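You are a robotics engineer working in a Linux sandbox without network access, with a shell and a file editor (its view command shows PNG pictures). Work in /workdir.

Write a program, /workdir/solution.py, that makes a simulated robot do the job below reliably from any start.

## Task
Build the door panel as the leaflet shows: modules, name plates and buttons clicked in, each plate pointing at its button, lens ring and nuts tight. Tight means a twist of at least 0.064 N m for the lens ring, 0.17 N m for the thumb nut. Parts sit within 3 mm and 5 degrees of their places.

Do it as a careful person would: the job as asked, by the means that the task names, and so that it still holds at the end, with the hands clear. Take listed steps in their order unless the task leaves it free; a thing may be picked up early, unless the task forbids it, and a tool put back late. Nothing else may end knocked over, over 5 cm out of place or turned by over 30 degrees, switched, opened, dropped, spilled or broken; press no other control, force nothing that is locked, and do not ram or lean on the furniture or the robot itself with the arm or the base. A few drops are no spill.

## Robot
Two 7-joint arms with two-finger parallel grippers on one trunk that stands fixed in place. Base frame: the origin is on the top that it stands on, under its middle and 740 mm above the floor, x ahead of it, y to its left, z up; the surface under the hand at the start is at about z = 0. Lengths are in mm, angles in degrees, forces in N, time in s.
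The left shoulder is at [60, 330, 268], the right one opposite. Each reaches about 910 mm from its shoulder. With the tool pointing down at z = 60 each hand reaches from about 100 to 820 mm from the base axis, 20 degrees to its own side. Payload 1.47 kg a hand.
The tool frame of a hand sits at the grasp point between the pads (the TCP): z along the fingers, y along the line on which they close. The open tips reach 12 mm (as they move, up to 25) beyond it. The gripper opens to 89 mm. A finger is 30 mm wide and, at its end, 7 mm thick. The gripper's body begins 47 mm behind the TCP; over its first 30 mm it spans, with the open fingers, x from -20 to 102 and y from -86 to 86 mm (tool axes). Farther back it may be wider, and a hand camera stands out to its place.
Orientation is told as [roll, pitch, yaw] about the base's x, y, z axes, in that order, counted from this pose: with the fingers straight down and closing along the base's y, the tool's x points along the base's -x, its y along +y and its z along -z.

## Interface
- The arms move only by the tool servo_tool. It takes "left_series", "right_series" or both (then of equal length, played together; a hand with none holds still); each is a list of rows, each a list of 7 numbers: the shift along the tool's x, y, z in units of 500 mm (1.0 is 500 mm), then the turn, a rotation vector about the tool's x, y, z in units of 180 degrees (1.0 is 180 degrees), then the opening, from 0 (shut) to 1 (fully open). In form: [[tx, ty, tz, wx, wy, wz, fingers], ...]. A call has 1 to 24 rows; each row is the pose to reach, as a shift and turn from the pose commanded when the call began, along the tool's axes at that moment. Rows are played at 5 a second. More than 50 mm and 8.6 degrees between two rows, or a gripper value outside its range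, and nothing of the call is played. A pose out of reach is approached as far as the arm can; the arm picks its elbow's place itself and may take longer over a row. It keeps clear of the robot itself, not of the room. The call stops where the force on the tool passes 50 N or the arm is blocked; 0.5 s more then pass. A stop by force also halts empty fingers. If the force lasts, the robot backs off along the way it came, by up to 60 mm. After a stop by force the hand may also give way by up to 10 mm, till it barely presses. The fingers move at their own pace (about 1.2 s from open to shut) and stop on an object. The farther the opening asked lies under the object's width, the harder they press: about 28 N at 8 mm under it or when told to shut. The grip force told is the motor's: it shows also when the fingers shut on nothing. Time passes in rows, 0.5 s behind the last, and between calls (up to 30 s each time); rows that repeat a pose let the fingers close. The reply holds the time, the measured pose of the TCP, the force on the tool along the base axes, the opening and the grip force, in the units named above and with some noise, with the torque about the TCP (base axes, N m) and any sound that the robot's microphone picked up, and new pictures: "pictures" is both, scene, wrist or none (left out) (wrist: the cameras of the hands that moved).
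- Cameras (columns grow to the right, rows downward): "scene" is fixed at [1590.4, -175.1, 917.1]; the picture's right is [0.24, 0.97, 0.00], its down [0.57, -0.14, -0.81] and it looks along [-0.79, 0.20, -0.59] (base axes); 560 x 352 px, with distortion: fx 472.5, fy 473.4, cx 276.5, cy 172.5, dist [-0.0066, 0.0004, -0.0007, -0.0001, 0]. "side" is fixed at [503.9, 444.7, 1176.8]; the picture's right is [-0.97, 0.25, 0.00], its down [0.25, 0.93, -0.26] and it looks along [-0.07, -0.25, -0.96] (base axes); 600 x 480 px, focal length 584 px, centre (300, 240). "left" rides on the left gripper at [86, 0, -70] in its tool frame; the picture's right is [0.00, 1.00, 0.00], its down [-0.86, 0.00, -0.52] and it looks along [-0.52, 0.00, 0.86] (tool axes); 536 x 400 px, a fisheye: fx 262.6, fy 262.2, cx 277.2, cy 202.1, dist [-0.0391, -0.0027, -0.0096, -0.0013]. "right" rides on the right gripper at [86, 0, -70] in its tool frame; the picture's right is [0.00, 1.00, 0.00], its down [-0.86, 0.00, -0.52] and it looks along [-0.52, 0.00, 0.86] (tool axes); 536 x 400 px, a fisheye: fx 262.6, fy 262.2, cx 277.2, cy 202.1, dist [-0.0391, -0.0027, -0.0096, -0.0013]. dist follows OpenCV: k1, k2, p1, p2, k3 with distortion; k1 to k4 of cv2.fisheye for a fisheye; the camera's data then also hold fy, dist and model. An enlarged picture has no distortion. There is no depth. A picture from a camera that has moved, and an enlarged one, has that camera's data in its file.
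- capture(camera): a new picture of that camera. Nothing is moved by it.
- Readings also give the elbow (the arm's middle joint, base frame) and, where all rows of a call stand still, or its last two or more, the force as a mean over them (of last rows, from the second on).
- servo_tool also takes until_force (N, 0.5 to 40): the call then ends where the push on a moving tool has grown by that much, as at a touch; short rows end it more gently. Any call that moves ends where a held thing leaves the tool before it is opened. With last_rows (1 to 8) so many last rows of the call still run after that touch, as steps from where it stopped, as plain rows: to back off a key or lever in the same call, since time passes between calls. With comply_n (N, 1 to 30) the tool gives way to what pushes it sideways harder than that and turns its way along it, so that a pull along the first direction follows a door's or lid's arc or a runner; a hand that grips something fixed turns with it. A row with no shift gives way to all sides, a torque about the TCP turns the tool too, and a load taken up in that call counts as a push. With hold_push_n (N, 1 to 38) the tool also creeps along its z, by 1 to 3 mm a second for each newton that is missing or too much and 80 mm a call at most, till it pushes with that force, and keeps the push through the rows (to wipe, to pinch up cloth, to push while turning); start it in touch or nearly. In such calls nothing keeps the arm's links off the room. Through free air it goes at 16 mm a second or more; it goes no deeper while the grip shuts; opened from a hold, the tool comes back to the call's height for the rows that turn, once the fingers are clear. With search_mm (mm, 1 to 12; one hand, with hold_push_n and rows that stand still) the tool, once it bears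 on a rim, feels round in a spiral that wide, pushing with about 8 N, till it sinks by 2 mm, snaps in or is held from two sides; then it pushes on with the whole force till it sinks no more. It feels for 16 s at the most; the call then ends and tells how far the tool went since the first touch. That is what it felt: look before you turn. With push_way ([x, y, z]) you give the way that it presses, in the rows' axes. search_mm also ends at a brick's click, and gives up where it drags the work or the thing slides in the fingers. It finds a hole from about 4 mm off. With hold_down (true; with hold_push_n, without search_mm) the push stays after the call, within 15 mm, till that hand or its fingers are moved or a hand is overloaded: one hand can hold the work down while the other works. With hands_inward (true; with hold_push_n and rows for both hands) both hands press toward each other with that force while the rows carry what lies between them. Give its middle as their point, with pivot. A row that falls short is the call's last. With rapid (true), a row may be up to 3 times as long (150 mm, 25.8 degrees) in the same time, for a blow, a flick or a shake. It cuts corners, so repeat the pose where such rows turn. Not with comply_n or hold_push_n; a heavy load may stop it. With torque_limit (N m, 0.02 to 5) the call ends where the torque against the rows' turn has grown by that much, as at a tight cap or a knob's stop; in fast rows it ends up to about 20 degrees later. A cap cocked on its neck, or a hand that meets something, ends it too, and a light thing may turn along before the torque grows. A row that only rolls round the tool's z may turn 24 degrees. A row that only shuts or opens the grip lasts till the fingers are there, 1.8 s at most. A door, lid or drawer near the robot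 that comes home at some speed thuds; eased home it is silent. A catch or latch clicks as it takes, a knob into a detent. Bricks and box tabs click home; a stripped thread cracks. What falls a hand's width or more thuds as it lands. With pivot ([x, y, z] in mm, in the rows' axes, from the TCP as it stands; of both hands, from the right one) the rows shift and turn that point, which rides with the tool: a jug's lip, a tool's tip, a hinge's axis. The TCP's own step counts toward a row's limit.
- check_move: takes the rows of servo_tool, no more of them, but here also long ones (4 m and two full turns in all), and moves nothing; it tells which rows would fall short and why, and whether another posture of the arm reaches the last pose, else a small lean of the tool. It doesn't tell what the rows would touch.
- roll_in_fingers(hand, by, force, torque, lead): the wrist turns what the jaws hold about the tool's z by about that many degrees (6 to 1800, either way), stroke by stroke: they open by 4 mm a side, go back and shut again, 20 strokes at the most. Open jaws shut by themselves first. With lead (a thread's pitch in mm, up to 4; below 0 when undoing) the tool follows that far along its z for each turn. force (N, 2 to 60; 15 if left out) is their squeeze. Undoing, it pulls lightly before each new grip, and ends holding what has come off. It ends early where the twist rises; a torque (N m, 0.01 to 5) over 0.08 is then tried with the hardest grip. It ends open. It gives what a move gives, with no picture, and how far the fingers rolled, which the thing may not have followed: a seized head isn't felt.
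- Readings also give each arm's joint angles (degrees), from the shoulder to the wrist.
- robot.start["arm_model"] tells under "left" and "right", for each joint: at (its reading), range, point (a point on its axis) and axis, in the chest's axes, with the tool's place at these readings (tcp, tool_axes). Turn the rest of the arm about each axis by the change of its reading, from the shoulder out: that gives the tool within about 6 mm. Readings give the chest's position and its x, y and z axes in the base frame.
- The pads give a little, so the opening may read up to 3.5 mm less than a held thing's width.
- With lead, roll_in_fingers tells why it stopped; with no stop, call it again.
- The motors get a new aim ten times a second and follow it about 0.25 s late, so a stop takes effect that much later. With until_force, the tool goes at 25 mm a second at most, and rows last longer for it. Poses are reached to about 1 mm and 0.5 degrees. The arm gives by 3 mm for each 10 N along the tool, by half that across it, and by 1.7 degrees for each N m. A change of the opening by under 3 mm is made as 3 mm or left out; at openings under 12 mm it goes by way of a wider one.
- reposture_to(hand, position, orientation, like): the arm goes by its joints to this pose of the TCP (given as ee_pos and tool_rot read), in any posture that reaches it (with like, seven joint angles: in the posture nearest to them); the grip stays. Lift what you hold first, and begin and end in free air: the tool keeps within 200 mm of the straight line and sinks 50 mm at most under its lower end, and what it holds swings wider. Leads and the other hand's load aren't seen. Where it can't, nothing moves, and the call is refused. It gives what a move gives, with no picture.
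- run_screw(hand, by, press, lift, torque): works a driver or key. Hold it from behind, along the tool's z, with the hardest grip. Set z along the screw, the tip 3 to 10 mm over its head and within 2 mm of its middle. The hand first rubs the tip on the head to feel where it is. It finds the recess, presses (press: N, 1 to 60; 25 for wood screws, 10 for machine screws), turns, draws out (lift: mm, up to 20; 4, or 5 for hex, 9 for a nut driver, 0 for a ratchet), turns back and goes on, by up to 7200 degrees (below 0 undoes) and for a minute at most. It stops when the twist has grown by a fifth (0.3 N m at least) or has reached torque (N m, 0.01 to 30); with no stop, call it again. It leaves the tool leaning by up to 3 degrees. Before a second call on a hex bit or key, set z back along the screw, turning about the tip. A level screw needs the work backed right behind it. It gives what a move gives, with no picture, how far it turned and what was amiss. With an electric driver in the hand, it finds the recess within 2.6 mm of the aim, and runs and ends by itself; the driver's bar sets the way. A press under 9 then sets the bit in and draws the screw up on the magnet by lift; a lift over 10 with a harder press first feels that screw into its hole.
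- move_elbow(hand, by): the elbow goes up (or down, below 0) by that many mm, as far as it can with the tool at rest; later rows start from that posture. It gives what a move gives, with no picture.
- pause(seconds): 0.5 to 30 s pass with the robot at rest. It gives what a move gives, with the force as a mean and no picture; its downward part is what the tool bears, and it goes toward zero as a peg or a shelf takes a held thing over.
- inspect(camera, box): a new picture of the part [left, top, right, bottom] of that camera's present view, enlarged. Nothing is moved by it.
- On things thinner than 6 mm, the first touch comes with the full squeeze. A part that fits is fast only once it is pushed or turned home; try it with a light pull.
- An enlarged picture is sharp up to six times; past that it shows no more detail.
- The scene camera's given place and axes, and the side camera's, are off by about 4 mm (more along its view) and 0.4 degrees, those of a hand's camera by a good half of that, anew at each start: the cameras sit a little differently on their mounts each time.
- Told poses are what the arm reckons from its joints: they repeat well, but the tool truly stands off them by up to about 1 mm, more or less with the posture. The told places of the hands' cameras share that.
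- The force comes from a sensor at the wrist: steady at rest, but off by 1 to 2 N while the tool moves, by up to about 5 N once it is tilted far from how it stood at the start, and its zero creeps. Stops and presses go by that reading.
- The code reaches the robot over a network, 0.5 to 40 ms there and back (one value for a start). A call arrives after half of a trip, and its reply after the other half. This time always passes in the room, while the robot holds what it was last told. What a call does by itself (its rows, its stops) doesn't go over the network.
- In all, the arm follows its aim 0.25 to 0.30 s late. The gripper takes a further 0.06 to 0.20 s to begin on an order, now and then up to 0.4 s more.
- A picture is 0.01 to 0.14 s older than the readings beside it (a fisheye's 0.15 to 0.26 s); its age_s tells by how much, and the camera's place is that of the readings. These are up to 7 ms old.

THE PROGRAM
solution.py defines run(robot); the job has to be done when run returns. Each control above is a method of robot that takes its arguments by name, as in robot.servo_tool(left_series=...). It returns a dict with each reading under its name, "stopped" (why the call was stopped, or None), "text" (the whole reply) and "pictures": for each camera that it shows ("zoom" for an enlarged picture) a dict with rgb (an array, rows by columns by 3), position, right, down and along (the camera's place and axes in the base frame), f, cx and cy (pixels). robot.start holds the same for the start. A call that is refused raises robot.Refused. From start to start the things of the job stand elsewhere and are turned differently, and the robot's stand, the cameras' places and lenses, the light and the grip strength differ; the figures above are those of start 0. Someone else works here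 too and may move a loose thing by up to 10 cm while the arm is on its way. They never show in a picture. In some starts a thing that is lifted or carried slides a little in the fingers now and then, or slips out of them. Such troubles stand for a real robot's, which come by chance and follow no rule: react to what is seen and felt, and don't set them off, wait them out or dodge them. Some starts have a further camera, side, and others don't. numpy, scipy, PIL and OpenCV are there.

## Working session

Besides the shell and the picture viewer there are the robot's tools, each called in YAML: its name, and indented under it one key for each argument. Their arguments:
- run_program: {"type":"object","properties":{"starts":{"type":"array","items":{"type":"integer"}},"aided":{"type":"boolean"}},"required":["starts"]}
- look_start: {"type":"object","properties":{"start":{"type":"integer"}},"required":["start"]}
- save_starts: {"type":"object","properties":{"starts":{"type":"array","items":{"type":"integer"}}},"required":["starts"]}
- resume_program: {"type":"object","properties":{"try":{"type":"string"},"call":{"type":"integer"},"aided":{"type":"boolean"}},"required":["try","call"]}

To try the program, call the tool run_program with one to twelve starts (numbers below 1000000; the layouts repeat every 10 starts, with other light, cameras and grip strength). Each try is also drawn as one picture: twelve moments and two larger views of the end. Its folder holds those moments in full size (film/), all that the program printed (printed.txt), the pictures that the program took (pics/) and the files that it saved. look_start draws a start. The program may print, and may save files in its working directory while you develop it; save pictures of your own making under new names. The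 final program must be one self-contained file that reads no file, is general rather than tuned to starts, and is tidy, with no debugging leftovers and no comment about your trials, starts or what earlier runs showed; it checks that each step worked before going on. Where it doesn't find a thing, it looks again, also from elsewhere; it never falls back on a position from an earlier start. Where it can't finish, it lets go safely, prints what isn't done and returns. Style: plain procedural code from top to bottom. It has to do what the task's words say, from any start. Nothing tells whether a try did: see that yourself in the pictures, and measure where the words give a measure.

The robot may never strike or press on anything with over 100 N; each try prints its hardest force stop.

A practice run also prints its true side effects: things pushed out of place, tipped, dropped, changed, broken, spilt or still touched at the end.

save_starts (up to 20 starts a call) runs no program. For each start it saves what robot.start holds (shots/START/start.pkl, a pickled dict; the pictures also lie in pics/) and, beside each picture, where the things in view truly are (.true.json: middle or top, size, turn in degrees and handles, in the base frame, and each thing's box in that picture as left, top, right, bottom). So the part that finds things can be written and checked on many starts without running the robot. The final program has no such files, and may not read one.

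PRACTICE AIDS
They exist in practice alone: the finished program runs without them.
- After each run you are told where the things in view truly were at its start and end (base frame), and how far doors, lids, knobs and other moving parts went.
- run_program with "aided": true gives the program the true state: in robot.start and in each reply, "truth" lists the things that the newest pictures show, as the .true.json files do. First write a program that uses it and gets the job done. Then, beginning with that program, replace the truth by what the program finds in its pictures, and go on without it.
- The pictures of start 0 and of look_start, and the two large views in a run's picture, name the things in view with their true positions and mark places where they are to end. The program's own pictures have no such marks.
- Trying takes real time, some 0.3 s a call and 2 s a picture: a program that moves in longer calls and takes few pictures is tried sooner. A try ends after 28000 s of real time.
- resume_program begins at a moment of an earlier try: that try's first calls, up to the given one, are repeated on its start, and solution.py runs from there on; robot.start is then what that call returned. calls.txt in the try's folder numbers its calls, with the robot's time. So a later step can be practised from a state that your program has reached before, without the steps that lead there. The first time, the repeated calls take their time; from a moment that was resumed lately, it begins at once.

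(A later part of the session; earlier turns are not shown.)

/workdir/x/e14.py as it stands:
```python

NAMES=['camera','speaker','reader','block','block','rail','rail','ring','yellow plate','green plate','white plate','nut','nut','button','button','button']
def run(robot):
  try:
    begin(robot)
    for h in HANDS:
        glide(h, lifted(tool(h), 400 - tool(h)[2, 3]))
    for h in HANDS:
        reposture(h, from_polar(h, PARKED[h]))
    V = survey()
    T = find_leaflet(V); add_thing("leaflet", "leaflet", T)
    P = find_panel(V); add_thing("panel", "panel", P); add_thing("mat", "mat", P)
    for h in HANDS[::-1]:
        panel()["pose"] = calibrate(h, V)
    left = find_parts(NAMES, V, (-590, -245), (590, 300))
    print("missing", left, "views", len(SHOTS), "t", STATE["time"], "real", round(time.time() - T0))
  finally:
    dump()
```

```bash
cd /workdir; ls; wc -l src/* x/dbg.py x/e14.py; cat build.sh; cat src/a_base.py src/b_models.py
```

```text
ba0.py
build.sh
cal7.npy
cand30.pkl
cand31.pkl
cand32.pkl
cand33.pkl
cand34.pkl
cand35.pkl
cand36.pkl
cand37.pkl
cand38.pkl
cand39.pkl
dev.py
ds.py
e1.py
e2.py
e3.py
e4.py
e5.py
e6.py
kin.py
layouts.json
mk.sh
mk2.sh
mock.py
mont.py
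mounts.pkl
mounts2.pkl
o1.txt
o2.py
o2.txt
old
ortho.py
pics
runs
scene0.pkl
shots
solution.py
src
start0
t1.py
t10.py
t11.py
t12.py
t13.py
t14.py
t15.py
t16.py
t17.py
t18.py
t19.py
t2.py
t20.py
t21.py
t22.py
t23.py
t24.py
t25.py
t26.py
t3.py
t30.py
t4.py
t5.py
t6.py
t7.py
t8.py
t9.py
tri.py
truth.py
tune.py
v
x
xlib.py
   95 src/a_base.py
  179 src/b_models.py
  160 src/c_fit.py
   81 src/d_arm.py
   81 src/e_room.py
  214 src/f_move.py
  100 src/g_find.py
   56 src/g_look.py
  254 src/h_scene.py
  110 src/i_plan.py
   38 x/dbg.py
   18 x/e14.py
 1386 total
#!/bin/bash
# ./build.sh            -> final solution.py
# ./build.sh x/foo.py   -> src + experiment file (its run() overrides)
cat src/*.py "$@" > solution.py
"""Builds the door panel: modules, lens ring, name plates, buttons, rails, end blocks, thumb nuts.

The hand cameras find every part by fitting its edges in several pictures. Each part is then
taken by the hand that reaches it, measured again between the fingers, set in, pressed or screwed
home, and checked. Lengths are in mm, angles in degrees, poses are 4 x 4 matrices.
"""
from functools import lru_cache
from itertools import combinations, product

import cv2
import numpy as np
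from scipy import ndimage
from scipy.spatial.transform import Rotation


class Trouble(Exception):
    """A step did not go as planned."""


# ---------------------------------------------------------------- geometry
# Most of these take a stack of poses or points as well as a single one.

def vec(*values):
    return np.array(values, float)


def length(v):
    return np.linalg.norm(v, axis=-1)


def unit(v):
    return v / np.maximum(length(v), 1e-9)[..., None]


def wrap(angle):
    return (angle + 180) % 360 - 180


def heading(v):
    return np.degrees(np.arctan2(v[..., 1], v[..., 0]))


def angle_between(a, b):
    return np.degrees(np.arccos(np.clip(np.sum(unit(a) * unit(b), -1), -1, 1)))


def pose(shift=(0, 0, 0), turn=(0, 0, 0)):
    """The pose with this origin and this rotation vector."""
    shift, turn = np.broadcast_arrays(np.asarray(shift, float), np.asarray(turn, float))
    T = np.zeros((*shift.shape[:-1], 4, 4))
    T[..., :3, :3] = Rotation.from_rotvec(np.radians(turn).reshape(-1, 3)).as_matrix().reshape(*shift.shape, 3)
    T[..., :3, 3], T[..., 3, 3] = shift, 1
    return T


def pose_of_axes(x, y, z, origin):
    T = np.eye(4)
    T[:3] = np.array([x, y, z, origin], float).T
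    T[:3, :3] = Rotation.from_matrix(T[:3, :3]).as_matrix()
    return T


def spin(angle):
    return pose(turn=np.multiply.outer(angle, UP))


def lifted(T, height):
    return pose(np.multiply.outer(height, UP)) @ T


def inverse(T):
    return np.linalg.inv(T)


def apply(T, points):
    points = np.asarray(points, float)
    origin = T[..., :3, 3] if points.ndim == 1 else T[..., None, :3, 3]
    return points @ np.swapaxes(T[..., :3, :3], -1, -2) + origin


def turn_of(T):
    return np.degrees(Rotation.from_matrix(T[..., :3, :3].reshape(-1, 3, 3)).as_rotvec()).reshape(*T.shape[:-2], 3)


def turn_onto(a, b):
    """The shortest rotation vector that brings direction a onto b."""
    return unit(np.cross(a, b + vec(0, 1e-7, 0))) * angle_between(a, b)[..., None]


def turned_about(T, point, turn):
    return pose(point, turn) @ pose(-np.asarray(point)) @ T


UP = vec(0, 0, 1)
DOWN = pose(turn=(0, 180, 0))


# ---------------------------------------------------------------- shapes
# A body is a list of edge samples and a list of convex solids. An edge sample is a row: point,
# tangent, the normals of the two faces that meet there, polarity (1: brighter on the left,
# -1: darker, 0: unknown), whether it shows only as a contour, and weight.

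def edge(a, b, normal, other, polarity=0, contour=0, weight=1.0, step=2.5):
    a, b = np.asarray(a, float), np.asarray(b, float)
    count = max(1, round(length(b - a) / step))
    return [[*(a + (b - a) * (k + 0.5) / count), *unit(b - a), *normal, *other, polarity, contour, weight]
            for k in range(count)]


def circle(x, y, z, radius, polarity=0, wall=False, facing=1, weight=1.0):
    """A level circle: the rim of a cylinder's wall, or else a mark or a hole."""
    outs = spin(np.linspace(0, 360, max(12, round(2.8 * radius)), endpoint=False))[:, :3, 0]
    return [[*(vec(x, y, z) + radius * out), *np.cross(UP, out), *(facing * UP), *(out if wall else facing * UP),
             polarity, 0, weight] for out in outs]


def rectangle(x0, x1, y0, y1):
    return [(x0, y0), (x1, y0), (x1, y1), (x0, y1)]


def outline(corners, z, polarity=0, weight=1.0, step=2.5):
    return [row for a, b in zip(corners, corners[1:] + corners[:1])
            for row in edge((*a, z), (*b, z), UP, UP, polarity, 0, weight, step)]


def solid(corners, z0, z1):
    """A convex prism as its planes (normal, offset) and its corner points."""
    a = np.array([(*c, 0) for c in corners], float)
    normals = unit(np.cross(np.roll(a, -1, 0) - a, UP))
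    planes = np.r_[np.c_[normals, np.sum(normals * a, 1)], [[0, 0, 1, z1], [0, 0, -1, -z0]]]
    return dict(planes=planes, corners=np.r_[a + z0 * UP, a + z1 * UP])


def prism(corners, z0, z1, bevel=0.0, step=2.5):
    body = solid(corners, z0, z1)
    rows, count, inset = [], len(corners), bevel / 2
    for k in range(count):
        a, b = vec(*corners[k], 0), vec(*corners[(k + 1) % count], 0)
        normal, before = body["planes"][k, :3], body["planes"][(k - 1) % count, :3]
        for z, face in ((z1 - inset, UP), (z0 + inset, -UP)):
            shift = z * UP - inset * normal
            rows += edge(a + shift, b + shift, face, normal, step=step)
        a = a - inset * (normal + before)
        rows += edge(a + z0 * UP, a + z1 * UP, normal, before, step=step)
    return rows, [body]


def box(x0, x1, y0, y1, z0, z1, bevel=0.0, step=2.5):
    return prism(rectangle(x0, x1, y0, y1), z0, z1, bevel, step)


def post(x, y, radius, z0, z1):
    return solid([(x, y) + radius * out for out in spin(np.arange(0, 360, 30))[:, :2, 0]], z0, z1)


def cylinder(x, y, radius, z0, z1, step=2.5):
    rows = circle(x, y, z1, radius, wall=True) + circle(x, y, z0, radius, wall=True, facing=-1)
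    outs = spin(np.arange(0, 361, 10))[:, :3, 0]
    for a, b in zip(outs, outs[1:]):
        foot = vec(x, y, 0) + radius * unit(a + b)
        rows += edge(foot + z0 * UP, foot + z1 * UP, a, b, contour=1, step=step)
    return rows, [post(x, y, radius, z0, z1)]


def moved(body, T):
    rows, R = np.array(body[0]), T[:3, :3]
    rows[:, :12] = np.c_[apply(T, rows[:, :3]), (rows[:, 3:12].reshape(-1, 3) @ R.T).reshape(-1, 9)]
    return list(rows), [dict(corners=apply(T, s["corners"]), planes=np.c_[
        s["planes"][:, :3] @ R.T, s["planes"][:, 3] + s["planes"][:, :3] @ R.T @ T[:3, 3]]) for s in body[1]]


def shape(bodies, marks=(), extra=()):
    """Bodies joined, with marks that only show and extra solids that only take room."""
    solids = [s for _, group in bodies for s in group] + list(extra)
    rims = np.array([row for rows, _ in bodies for row in rows])
    corners = np.concatenate([s["corners"] for s in solids])
    low, high, cores = corners.min(0), corners.max(0), [s["corners"].mean(0) for s in solids]
    return dict(edges=np.array([*rims, *marks]), solids=solids, corners=corners, middle=(low + high) / 2,
                size=high - low, points=np.r_[corners, cores, rims[rims[:, 13] == 0, :3][::2]])


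def distance(solids, points):
    """How far each point is from the solids, negative inside: exact for boxes, else rather less."""
    result = np.inf
    for s in solids:
        over = points @ s["planes"][:, :3].T - s["planes"][:, 3]
        far = over.max(-1)
        result = np.minimum(result, np.where(far > 0, length(np.maximum(over, 0)), far) if over.shape[-1] == 6 else far)
    return result


def tip_reach(gap):
    """How far the finger tips reach beyond the TCP."""
    return np.interp(gap, (0, 15, 30, 50, 70, 89), (24.7, 25.6, 25.3, 23.3, 18.9, 12.6))


@lru_cache(maxsize=None)
def hand_shape(narrow, wide):
    """The room that a hand takes while its fingers go between two openings."""
    tip, bodies = tip_reach(narrow), []
    for side, (half, near, far, front, back) in product((-1, 1), FINGER):
        ys = sorted((side * (narrow / 2 + near), side * (wide / 2 + far)))
        bodies.append(box(-half, half, *ys, tip - back, tip - front, step=2.5 if front < 20 else 8))
    return shape(bodies + [box(*limits, step=10) for limits in HAND_BODY])


def module_shape(half, bodies, marks):
    return shape([box(-half, half, -27, 27, 0, 29.4)] + bodies, marks)


FINGER = ((15.8, 0, 7, 0, 40), (8.5, 7, 14.5, 7, 40), (15, 3, 19, 40, 75), (10, 19, 53, 52, 100))
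HAND_BODY = ((-25, 30, -54, 54, -80, -47), (-39, 39, -54, 54, -165, -80), (-56, -39, -17, 17, -123, -82),
             (39, 110, -16, 16, -125, -66))

MAT_TOP, PANEL_TOP = 8.0, 30.0
BAYS = {"camera": -101.0, "speaker": -49.0, "reader": -5.0}
ROWS = {"white": 38.0, "yellow": 72.0, "green": 106.0}
PLATE_Y, BUTTON_Y, RAIL_Y, PIN_X, PIN_Y, STUD_X = -10.9, 17.1, 35.0, 90.0, 34.5, 144.0
PINS = list(product((-PIN_X, PIN_X), (-PIN_Y, PIN_Y)))
FRAMES = [rectangle(x - 9.5, x + 9.5, PLATE_Y - 15.7, PLATE_Y + 15.7) for x in ROWS.values()]

SHAPES = {
    "camera": module_shape(25.9, [cylinder(0, 0, 9.5, 29.4, 35)], circle(0, 0, 36, 5.8, -1, weight=2) + [
        row for x, y in product((-19, 19), (-20, 20)) for row in circle(x, y, 30, 1.9, 1)]),
    "speaker": module_shape(22, [], [
        row for x in range(-15, 16, 5) for row in outline(rectangle(x - 1.1, x + 1.1, -19, 19), 30.3, -1, step=5)]),
    "reader": module_shape(18, [], [
        row for r in (3.9, 7.9, 11.9) for row in circle(0, 0, 30, r, -1) + circle(0, 0, 30, r + 1.2, 1)]),
    "ring": shape([cylinder(0, 0, 14.5, 0, 11)],
                  circle(0, 0, 11, 10.5, weight=1.5) + circle(0, 0, 0, 10.5, facing=-1, weight=1.5)),
    "plate": shape([box(-9, 9, -15, 15, 0, 5.9, 0.2), prism([(-9, -15), (9, -15), (9, 8), (0, 15), (-9, 8)], 5.9, 15)]),
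    "button": shape([cylinder(0, 0, 7.95, 0.5, 15)],
                    circle(0, 0, 16.1, 4.95) + circle(0, 0, 16.1, 5.9) + circle(0, 0, 16.1, 6.9, weight=0.5)),
    "rail": shape([box(-127, 127, -7, 7, 0, 10.2, 0.6, 5), box(-117, 117, 4, 7, 10.2, 30.1, 0.7, 5)],
                  [row for x in (-PIN_X, PIN_X) for row in circle(x, -0.5, 10, 3.25, -1, weight=3)
                   + circle(x, -0.5, 0, 3.25, 1, facing=-1, weight=3)]),
    "block": shape([box(-16, 16, -42, 42, 0, 20, 0.4), box(-25.2, -16, 29, 42, 10.3, 20, 0.3),
                    box(-25.2, -16, -42, -29, 10.3, 20, 0.3)],
                   circle(0, 0, 20, 3.7, -1, weight=2) + circle(0, 0, 0, 3.7, 1, facing=-1, weight=2)),
    "nut": shape([cylinder(0, 0, 11.5, 4.8, 14.9), cylinder(0, 0, 7.1, 0, 4.8)], circle(0, 0, 0, 3.2, 1, facing=-1),
                 [post(0, 0, 5, 14, 16)]),
    "panel": shape([box(-159.6, 159.6, -42.2, 42.2, 0, PANEL_TOP, 0.5, 4)],
                   outline(rectangle(-128.9, 128.9, -28.75, 28.75), PANEL_TOP, -1, step=4)
                   + [row for x in ROWS.values() for row in circle(x, BUTTON_Y, 36, 8.75, -1, weight=2)
                      + circle(x, BUTTON_Y, 36, 10.2, 1, weight=2)]
                   + [row for corners in FRAMES for row in outline(corners, 35.1, -1, 0.5)]
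                   + [row for x, y in PINS for row in circle(x, y, 38, 1.2, 1)]
                   + [row for x in (-STUD_X, STUD_X) for row in cylinder(x, 0, 2.95, 32, 58)[0] if row[13]],
                   [solid(rectangle(26, 118, -29, 28), PANEL_TOP, 35.3)]
                   + [solid(rectangle(x - 19, x + 19, -51, 51), 0, 16) for x in (-151, 151)]
                   + [post(x, y, 2.5, PANEL_TOP, 38) for x, y in PINS]
                   + [post(x, 0, 3, PANEL_TOP, 60) for x in (-STUD_X, STUD_X)]),
    "mat": shape([box(-400, 400, -185, 85, -MAT_TOP, 0, step=10)]),
    "leaflet": shape([box(-210, 210, 0, 302, -3, 0, step=8),
                      moved(box(-210, 210, 0, 190, -4, 0, step=8), pose((0, 0, -2), (-60, 0, 0)))],
                     outline(rectangle(8.8, 192.8, 21.8, 70.4), 0, -1, step=5)
                     + outline(rectangle(-201, 0, 8.8, 96.4), 0, weight=0.5, step=8)
                     + outline(rectangle(-101, 101, 96.4, 184.8), 0, weight=0.5, step=8)),
    "table": shape([box(-2000, 2000, -2000, 2000, -200, 0, step=4000)]),
    "trunk": shape([box(-130, 58, -27, 27, 60, 90, step=5), box(-260, -35, -35, 35, 90, 700, step=20),
                    cylinder(0, 0, 50, 0, 60, 100)]),
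    "column": shape([cylinder(0, 0, 64, 0, 15, 100), cylinder(0, 0, 50, 15, 330, 400),
                     box(-115, -45, -30, 30, 0, 110, step=20)]),
}
SHAPES["station"] = shape([(SHAPES[kind]["edges"], SHAPES[kind]["solids"]) for kind in ("panel", "mat")])

# For each kind: the turn about its z after which it looks the same (0: round), and the directions
# in its frame that can point up when it lies on a top.
SIDES = [(1, 0, 0), (0, 1, 0)]
PERIOD = dict(camera=180, speaker=180, reader=180, ring=0, plate=360, button=0, rail=360, block=360, nut=0, panel=360)
RESTS = dict.fromkeys(BAYS, [UP, -UP] + SIDES) | dict(
    ring=[UP, SIDES[1]], button=[UP, -UP, SIDES[1]], nut=[UP, -UP, SIDES[1]], panel=[UP],
    plate=[UP, -UP, (-1, 0, 0)] + SIDES, block=[UP, -UP, (-1, 0, 0)] + SIDES, rail=[UP, (0, -1, 0), (0, 0.87, -0.49)])
LARGE, SMALL = (*BAYS, "rail", "block"), ("ring", "plate", "button", "nut")
```

```bash
cd /workdir; cat src/d_arm.py src/e_room.py src/f_move.py
```

```text
# ---------------------------------------------------------------- the arms

HANDS = ("left", "right")
OTHER = {"left": "right", "right": "left"}
MIRROR = {"left": -1, "right": 1}
ELBOWS = (0, -25, 25, -50, 50)
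ARM = {}


def learn_arm(hand, start):
    model = start["arm_model"][hand]
    chest = pose_of_axes(*start["chest axes"], start["chest position"])
    points = apply(chest, model["point"])
    ARM[hand] = dict(at=np.array(model["at"]), range=np.array(model["range"]), points=points, shoulder=points[1],
                     axes=unit(np.array(model["axis"]) @ chest[:3, :3].T),
                     tcp=chest @ pose_of_axes(*model["tool_axes"], model["tcp"]))


def forward(hand, joints):
    """The joints' points and axes and the tool's pose, for each row of joint angles."""
    arm = ARM[hand]
    steps = pose(arm["points"], arm["axes"] * (joints - arm["at"])[..., None]) @ pose(-arm["points"])
    for k in range(1, 7):
        steps[:, k] = steps[:, k - 1] @ steps[:, k]
    points, axes = ((steps[..., :3, :3] @ arm[key][..., None])[..., 0] for key in ("points", "axes"))
    return points + steps[..., :3, 3], axes, steps[:, 6] @ arm["tcp"]


def solve(hand, poses, joints, free, rounds):
    """Joint angles for the tool poses, from the given ones on, and how far they miss."""
    for _ in range(rounds):
        points, axes, T = forward(hand, joints)
        error = np.c_[poses[:, :3, 3] - T[:, :3, 3], 300 * np.radians(turn_of(poses @ inverse(T)))]
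        J = np.concatenate([np.cross(axes, T[:, None, :3, 3] - points), 300 * axes], 2) * free[:, None]
        step = np.degrees(J @ np.linalg.solve(np.swapaxes(J, 1, 2) @ J + 50 * np.eye(6), error[..., None]))[..., 0]
        joints = joints + step / np.maximum(np.abs(step).max(1, keepdims=True) / 30, 1)
    return joints, length(error)


def polar(hand, T):
    """A tool pose as bearing, distance and height from the shoulder, and its lean and facing there."""
    out = T[..., :3, 3] - ARM[hand]["shoulder"] * (1, 1, 0)
    local = spin(-heading(out)) @ T
    lean = turn_onto(-UP, local[..., :3, 2])
    facing = heading((pose(turn=-lean) @ local)[..., :3, 0])
    return np.stack([heading(out), length(out[..., :2]), out[..., 2], lean[..., 0], lean[..., 1], facing], -1)


def from_polar(hand, p):
    p = np.asarray(p, float)
    shift, lean = p[..., [1, 0, 2]] * (1, 0, 1), p[..., 3:6] * (1, 1, 0)
    foot = pose(ARM[hand]["shoulder"] * (1, 1, 0))
    return foot @ spin(p[..., 0]) @ pose(shift, lean) @ spin(p[..., 5] + 180) @ DOWN


def posture(hand, poses, elbow):
    """The joint angles for each tool pose with the elbow swung by this angle, and how far they miss."""
    p = polar(hand, poses)
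    joints = np.tile(vec(0, 15, elbow, 110, 0, 55, 0), (len(poses), 1))
    joints[:, 0], joints[:, 6] = MIRROR[hand] * p[:, 0] - elbow, -MIRROR[hand] * p[:, 5]
    return solve(hand, poses, joints, vec(1, 1, 0, 1, 1, 1, 1), 12)


def arm_balls(hand, joints):
    """Balls that fill the arm, from its column to the wrist: centres and radii."""
    points, axes, T = forward(hand, joints)
    shoulder, top, elbow, wrist, flange = (points[:, k] for k in (1, 2, 3, 5, 6))
    side, hinge, nod = (MIRROR[hand] * axes[:, k] for k in (1, 3, 5))
    upper, fore, z = unit(top - shoulder), MIRROR[hand] * axes[:, 4], T[:, :3, 2]
    knee = wrist - fore * np.sum(fore * (wrist - elbow), 1, keepdims=True)
    links = ((shoulder - 220 * UP, shoulder - 90 * UP, 52), (shoulder - 25 * side, shoulder + 65 * side, 56),
             (shoulder + 60 * side + 75 * upper, shoulder + 20 * side + 150 * upper, 68),
             (shoulder + 180 * upper, top - 30 * upper, 50), (elbow + 20 * hinge, elbow - 60 * hinge, 50),
             (0.4 * elbow + 0.6 * knee - 50 * hinge + 50 * fore, knee + 130 * fore, 46),
             (knee + 170 * fore, wrist - 60 * fore, 42), (wrist - 45 * nod, wrist + 45 * nod, 42),
             (flange - 110 * z, flange + 60 * z, 44))
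    shares = np.linspace(0, 1, 4)
    return (np.stack([a + (b - a) * s for a, b, _ in links for s in shares], 1),
            np.repeat([radius for *_, radius in links], len(shares)))


# ---------------------------------------------------------------- what stands where
# A thing has a name, a kind, a shape and a pose. While a hand holds it, "hand" names that hand
# and "hold" is the tool's pose in the thing's frame.

THINGS = []
ARM_MARGIN = dict(leaflet=4, trunk=8, panel=8, table=35)


def add_thing(name, kind, T):
    THINGS.append(dict(name=name, kind=kind, form=SHAPES[kind], pose=T, hand=None, hold=None, done=False))
    return THINGS[-1]


def things_of(*kinds):
    return [thing for thing in THINGS if thing["kind"] in kinds]


def resting(*but):
    """The things that no hand holds, without the given ones."""
    return [thing for thing in THINGS if not thing["hand"] and not any(thing is other for other in but)]


def held(hand):
    return next((thing for thing in THINGS if thing["hand"] == hand), None)


def centre(thing):
    return apply(thing["pose"], thing["form"]["middle"])


def clearance(form, poses, things, far=25.0):
    """The least distance of a shape from the things in each of its poses, up to far."""
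    room = np.full(len(poses), far)
    for thing in things:
        other, relative = thing["form"], inverse(thing["pose"]) @ poses
        spread = apply(relative, form["corners"]) - other["middle"]
        outside = np.maximum(spread.min(1), -spread.max(1)) - other["size"] / 2
        near = np.flatnonzero((outside.max(1) < room) & (room > -3))
        if len(near):
            inward = distance(other["solids"], apply(relative[near], form["points"])).min(1)
            outward = distance(form["solids"], apply(inverse(relative[near]), other["points"])).min(1)
            room[near] = np.minimum(room[near], np.minimum(inward, outward))
    return room


def arm_ease(hand, joints, miss):
    """How much room the arm has in each posture: to its joints' limits, to itself and to tall things."""
    low, high = ARM[hand]["range"].T
    ease = np.minimum(joints - low, high - joints).min(1) - 5
    ease = np.minimum(ease, np.minimum(joints[:, 3] - 38, joints[:, 5] - 4))  # elbow and wrist stay bent
    balls, radii = arm_balls(hand, joints)
    apart = length(balls[:, :12, None] - balls[:, None, 24:]) - radii[:12, None] - radii[24:]
    ease = np.minimum(ease, apart.min((1, 2)))
    for thing in things_of(*ARM_MARGIN):
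        if not thing["hand"]:
            room = distance(thing["form"]["solids"], apply(inverse(thing["pose"]), balls[:, 4:])) - radii[4:]
            ease = np.minimum(ease, room.min(1) - ARM_MARGIN[thing["kind"]])
    return np.where(miss < 1, ease, -100)


def strain(joints, ease):
    """A cost for postures with little room left, a swung elbow, or the wrist rolled far or nearly straight."""
    return (np.maximum(12 - ease, 0) / 6 + np.abs(joints[:, 2]) / 70 + np.maximum(np.abs(joints[:, 6]) - 110, 0) / 25
            + np.maximum(30 - joints[:, 5], 0) / 15)


def best_posture(hand, poses):
    """For each tool pose the joint angles with the least strain, and that strain (infinite if there are none)."""
    best, least = np.zeros((len(poses), 7)), np.full(len(poses), np.inf)
    hopeful = length(apply(poses, (0, 0, -230)) - ARM[hand]["shoulder"]) < 720
    for elbow in ELBOWS:
        todo = np.flatnonzero(hopeful & (least > abs(elbow) / 70 + 0.3))
        if len(todo):
            joints, miss = posture(hand, poses[todo], elbow)
            ease = arm_ease(hand, joints, miss)
            cost = np.where(ease > 0, strain(joints, ease), np.inf)
            better = cost < least[todo]
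            best[todo[better]], least[todo[better]] = joints[better], cost[better]
    return best, least


# ---------------------------------------------------------------- moving and taking pictures

STATE = {}
OPENING = {}
LENS = {}
FULL_GAP, PARTS_TOP = 88.8, 45.0
PARKED = {"left": (65, 380, 380, 0, 0, 0), "right": (8, 290, 430, 0, 0, 0)}


def order(control, **arguments):
    try:
        reply = getattr(STATE["robot"], control)(**arguments)
    except STATE["robot"].Refused as refusal:
        raise Trouble(f"{control} was refused: {refusal}")
    STATE.update(reply)
    return reply


def tool(hand):
    turn = Rotation.from_euler("xyz", STATE[hand + "_tool_rot"], degrees=True).as_rotvec()
    return pose(STATE[hand + "_ee_pos"], np.degrees(turn)) @ DOWN


def gap(hand):
    return STATE[hand + "_finger_gap"]


def joints_of(hand):
    return np.array([STATE[hand + "_joint angles"]])


def series(hand, poses):
    steps = inverse(tool(hand)) @ np.array(poses)
    turns, fingers = turn_of(steps), np.full(len(steps), np.clip(OPENING[hand] / FULL_GAP, 0, 1))
    for before, turn in zip(turns, turns[1:]):
        if length(turn - before) > 180:
            turn -= 360 * unit(turn)
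    return {hand + "_series": np.c_[steps[:, :3, 3] / 500, turns / 180, fingers].tolist()}


def play(hand, poses, **options):
    """Plays tool poses as rows of one call, and keeps track of what the hand holds."""
    reply = order("servo_tool", **series(hand, poses), **options)
    thing = held(hand)
    if thing:
        thing["pose"] = tool(hand) @ inverse(thing["hold"])
        if gap(hand) < thing["width"] - min(5, thing["width"] / 2):
            thing.update(hand=None, lost=True)
            raise Trouble(f"the {thing['name']} slipped out of the fingers")
    return reply


def set_fingers(hand, opening):
    OPENING[hand] = opening
    return play(hand, [tool(hand)])


def follow(hand, poses):
    """Goes through poses in free air."""
    poses = list(poses)
    for _ in range(len(poses) // 22 + 4):
        stop = play(hand, poses[:22])["stopped"]
        if stop and "left the tool" not in stop:
            raise Trouble(f"the {hand} hand was {stop}")
        apart = [length(T[:3, 3] - tool(hand)[:3, 3]) + 5 * length(turn_of(T @ inverse(tool(hand)))) for T in poses[:22]]
        poses = poses[np.argmin(apart) if stop else 22:]
        if not poses:
            return
    raise Trouble(f"the {hand} hand keeps stopping")


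def line(A, B, step):
    """Poses on the straight way from A to B."""
    shift, turn = B[:3, 3] - A[:3, 3], turn_of(B @ inverse(A))
    count = int(max(length(shift) / step, length(turn) / 7)) + 1
    return [pose(shift * k / count) @ turned_about(A, A[:3, 3], turn * k / count) for k in range(1, count + 1)]


def glide(hand, T, step=30):
    follow(hand, line(tool(hand), T, step) + [T])


def settle(hand, T):
    """Takes up what is left between the tool and its aim."""
    for _ in range(3):
        if length(tool(hand)[:3, 3] - T[:3, 3]) < 0.3 and length(turn_of(T @ inverse(tool(hand)))) < 0.2:
            break
        glide(hand, T)


def touch(hand, T, force, step=5):
    """Goes straight toward T, and tells whether the tool met something on the way."""
    for _ in range(3):
        stop = play(hand, line(tool(hand), T, step)[:24], until_force=force)["stopped"]
        if not stop or "left the tool" not in stop:
            break
    return bool(stop)


def reposture(hand, T, joints):
    """Takes the arm by its joints to this tool pose, in this posture."""
    angles = Rotation.from_matrix((T @ DOWN)[:3, :3]).as_euler("xyz", degrees=True)
    order("reposture_to", hand=hand, position=T[:3, 3].tolist(), orientation=angles.tolist(), like=joints.tolist())


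def swing(hand, stops, fine):
    """Tool poses through polar stops, in steps that servo_tool takes, each cut into so many parts."""
    poses = []
    for a, b in zip(stops, stops[1:]):
        probe = from_polar(hand, np.linspace(a, b, 9))
        shifts, turns = length(np.diff(probe[:, :3, 3], axis=0)), length(turn_of(probe[1:] @ inverse(probe[:-1])))
        count = int(8 * max(shifts.max() / 44, turns.max() / 7.5)) + 1
        poses += list(from_polar(hand, np.linspace(a, b, count * fine + 1)[1:]))
    return np.array(poses)


def hand_room(hand, poses):
    """The room around the hand and what it holds in each pose; parts may lie anywhere on the table."""
    thing, narrow = held(hand), round(min(gap(hand), OPENING[hand]))
    bodies = [(thing["form"], poses @ inverse(thing["hold"]))] if thing else []
    bodies.append((hand_shape(narrow, round(max(gap(hand), OPENING[hand]))), poses))
    return np.min([np.minimum(clearance(form, T, resting()), apply(T, form["corners"])[..., 2].min(1) - PARTS_TOP)
                   for form, T in bodies], 0)


def ways(hand, target):
    """The rows of ways to the target on which the hand touches nothing, the lowest first."""
    a, b = polar(hand, tool(hand)), polar(hand, target)
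    a[5] += 360 * round((-MIRROR[hand] * joints_of(hand)[0, 6] - a[5]) / 360)
    margin = min(12, *hand_room(hand, np.array([tool(hand), target]))) - 1.5
    for rise, pull in [(None, 0), *product((0, 30, 70, 130, 210, 300), (0, 0.8))]:
        ups = [] if rise is None else [p + (0, 0, max(a[2], b[2]) + rise - p[2], 0, 0, 0) for p in (a, b)]
        for up, p in zip(ups, (a, b)):
            up[1] += np.clip(np.clip(p[1], 330, 560) - p[1], *(pull * (up[2] - p[2]) * vec(-1, 1)))
        if hand_room(hand, swing(hand, [a, *ups, b], 3)).min() >= margin:
            yield swing(hand, [a, *ups, b], 1)


def set_elbow(hand, poses):
    """Swings the elbow, if need be, so that the arm can follow these poses; tells whether it can."""
    now, here = joints_of(hand), tool(hand)
    starts, miss = map(np.concatenate, zip((now, [0]), *(posture(hand, here[None], elbow) for elbow in ELBOWS)))
    steps = [(joints, miss) for joints in np.linspace(now, starts, 5)]
    for T in poses:
        steps.append(solve(hand, np.tile(T, (len(starts), 1, 1)), steps[-1][0], np.ones(7), 4))
    ease = arm_ease(hand, *map(np.concatenate, zip(*steps))).reshape(len(steps), -1)
    cost = strain(steps[-1][0], ease[5:].min(0)) + np.abs(starts - now).max(1) / 200 + 0.5 * np.any(starts != now, 1)
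    for k in np.argsort(cost):
        if ease[:, k].min() < min(0, ease[0, 0]) - 2:
            continue
        if k == 0:
            return True
        swept = forward(hand, np.linspace(now[0], starts[k], 7))[2]
        if hand_room(hand, swept @ inverse(swept[0]) @ here).min() > min(5, hand_room(hand, here[None])[0] - 3):
            reposture(hand, here, starts[k])
            return True
    return False


def in_reach(hand, poses):
    some = np.unique(np.linspace(0, len(poses) - 1, 24).round().astype(int))
    return "every row is in reach" in order("check_move", **series(hand, poses[some]))["text"]


def travel(hand, target, opening=None, alone=True):
    """Goes to the target, clear of everything; tells whether there was a way."""
    if alone:
        park(OTHER[hand])
    before = OPENING[hand]
    OPENING[hand] = before if opening is None else opening
    for poses in ways(hand, target):
        if set_elbow(hand, poses) and in_reach(hand, poses):
            follow(hand, [*poses, target, target])
            return True
    OPENING[hand] = before
    return False


def go(hand, target, opening=None, alone=True):
    if not travel(hand, target, opening, alone):
        raise Trouble(f"the {hand} hand finds no free way")


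def park(hand):
    target = from_polar(hand, PARKED[hand])
    if length(tool(hand)[:3, 3] - target[:3, 3]) > 30:
        go(hand, target, alone=False)


def photo(hand, points, border=0):
    """An enlarged picture of these points from the hand's camera."""
    lens, local = LENS[hand], apply(inverse(tool(hand) @ MOUNT[hand]), points)
    off = np.radians(angle_between(local, UP))
    bent = off * np.polyval([*lens["dist"][::-1], 1], off ** 2)
    size = np.array(lens["rgb"].shape[1::-1]) - 1
    pixels = np.clip((lens["cx"], lens["cy"]) + lens["f"] * bent[:, None] * unit(local[:, :2]), 0, size)
    half = int(np.clip(np.ptp(pixels, axis=0).max() / 2 + lens["f"] * border / length(local).mean(), 40, 150))
    u, v = np.clip((pixels.min(0) + pixels.max(0)) / 2, half, size - half).astype(int).tolist()
    picture = order("inspect", camera=hand, box=[u - half, v - half, u + half, v + half])["pictures"]["zoom"]
    return make_view(picture, hand, tool(hand), gap(hand))


def begin(robot):
    STATE.update(robot.start, robot=robot)
    THINGS.clear()
    add_thing("table", "table", pose())
    add_thing("trunk", "trunk", pose())
    for hand in HANDS:
        learn_arm(hand, robot.start)
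        add_thing(hand + " arm", "column", pose(ARM[hand]["shoulder"] * (1, 1, 0)))
        LENS[hand], OPENING[hand] = robot.start["pictures"][hand], FULL_GAP
        MOUNT[hand] = inverse(tool(hand)) @ pose_of_axes(*(LENS[hand][k] for k in ("right", "down", "along", "position")))
```

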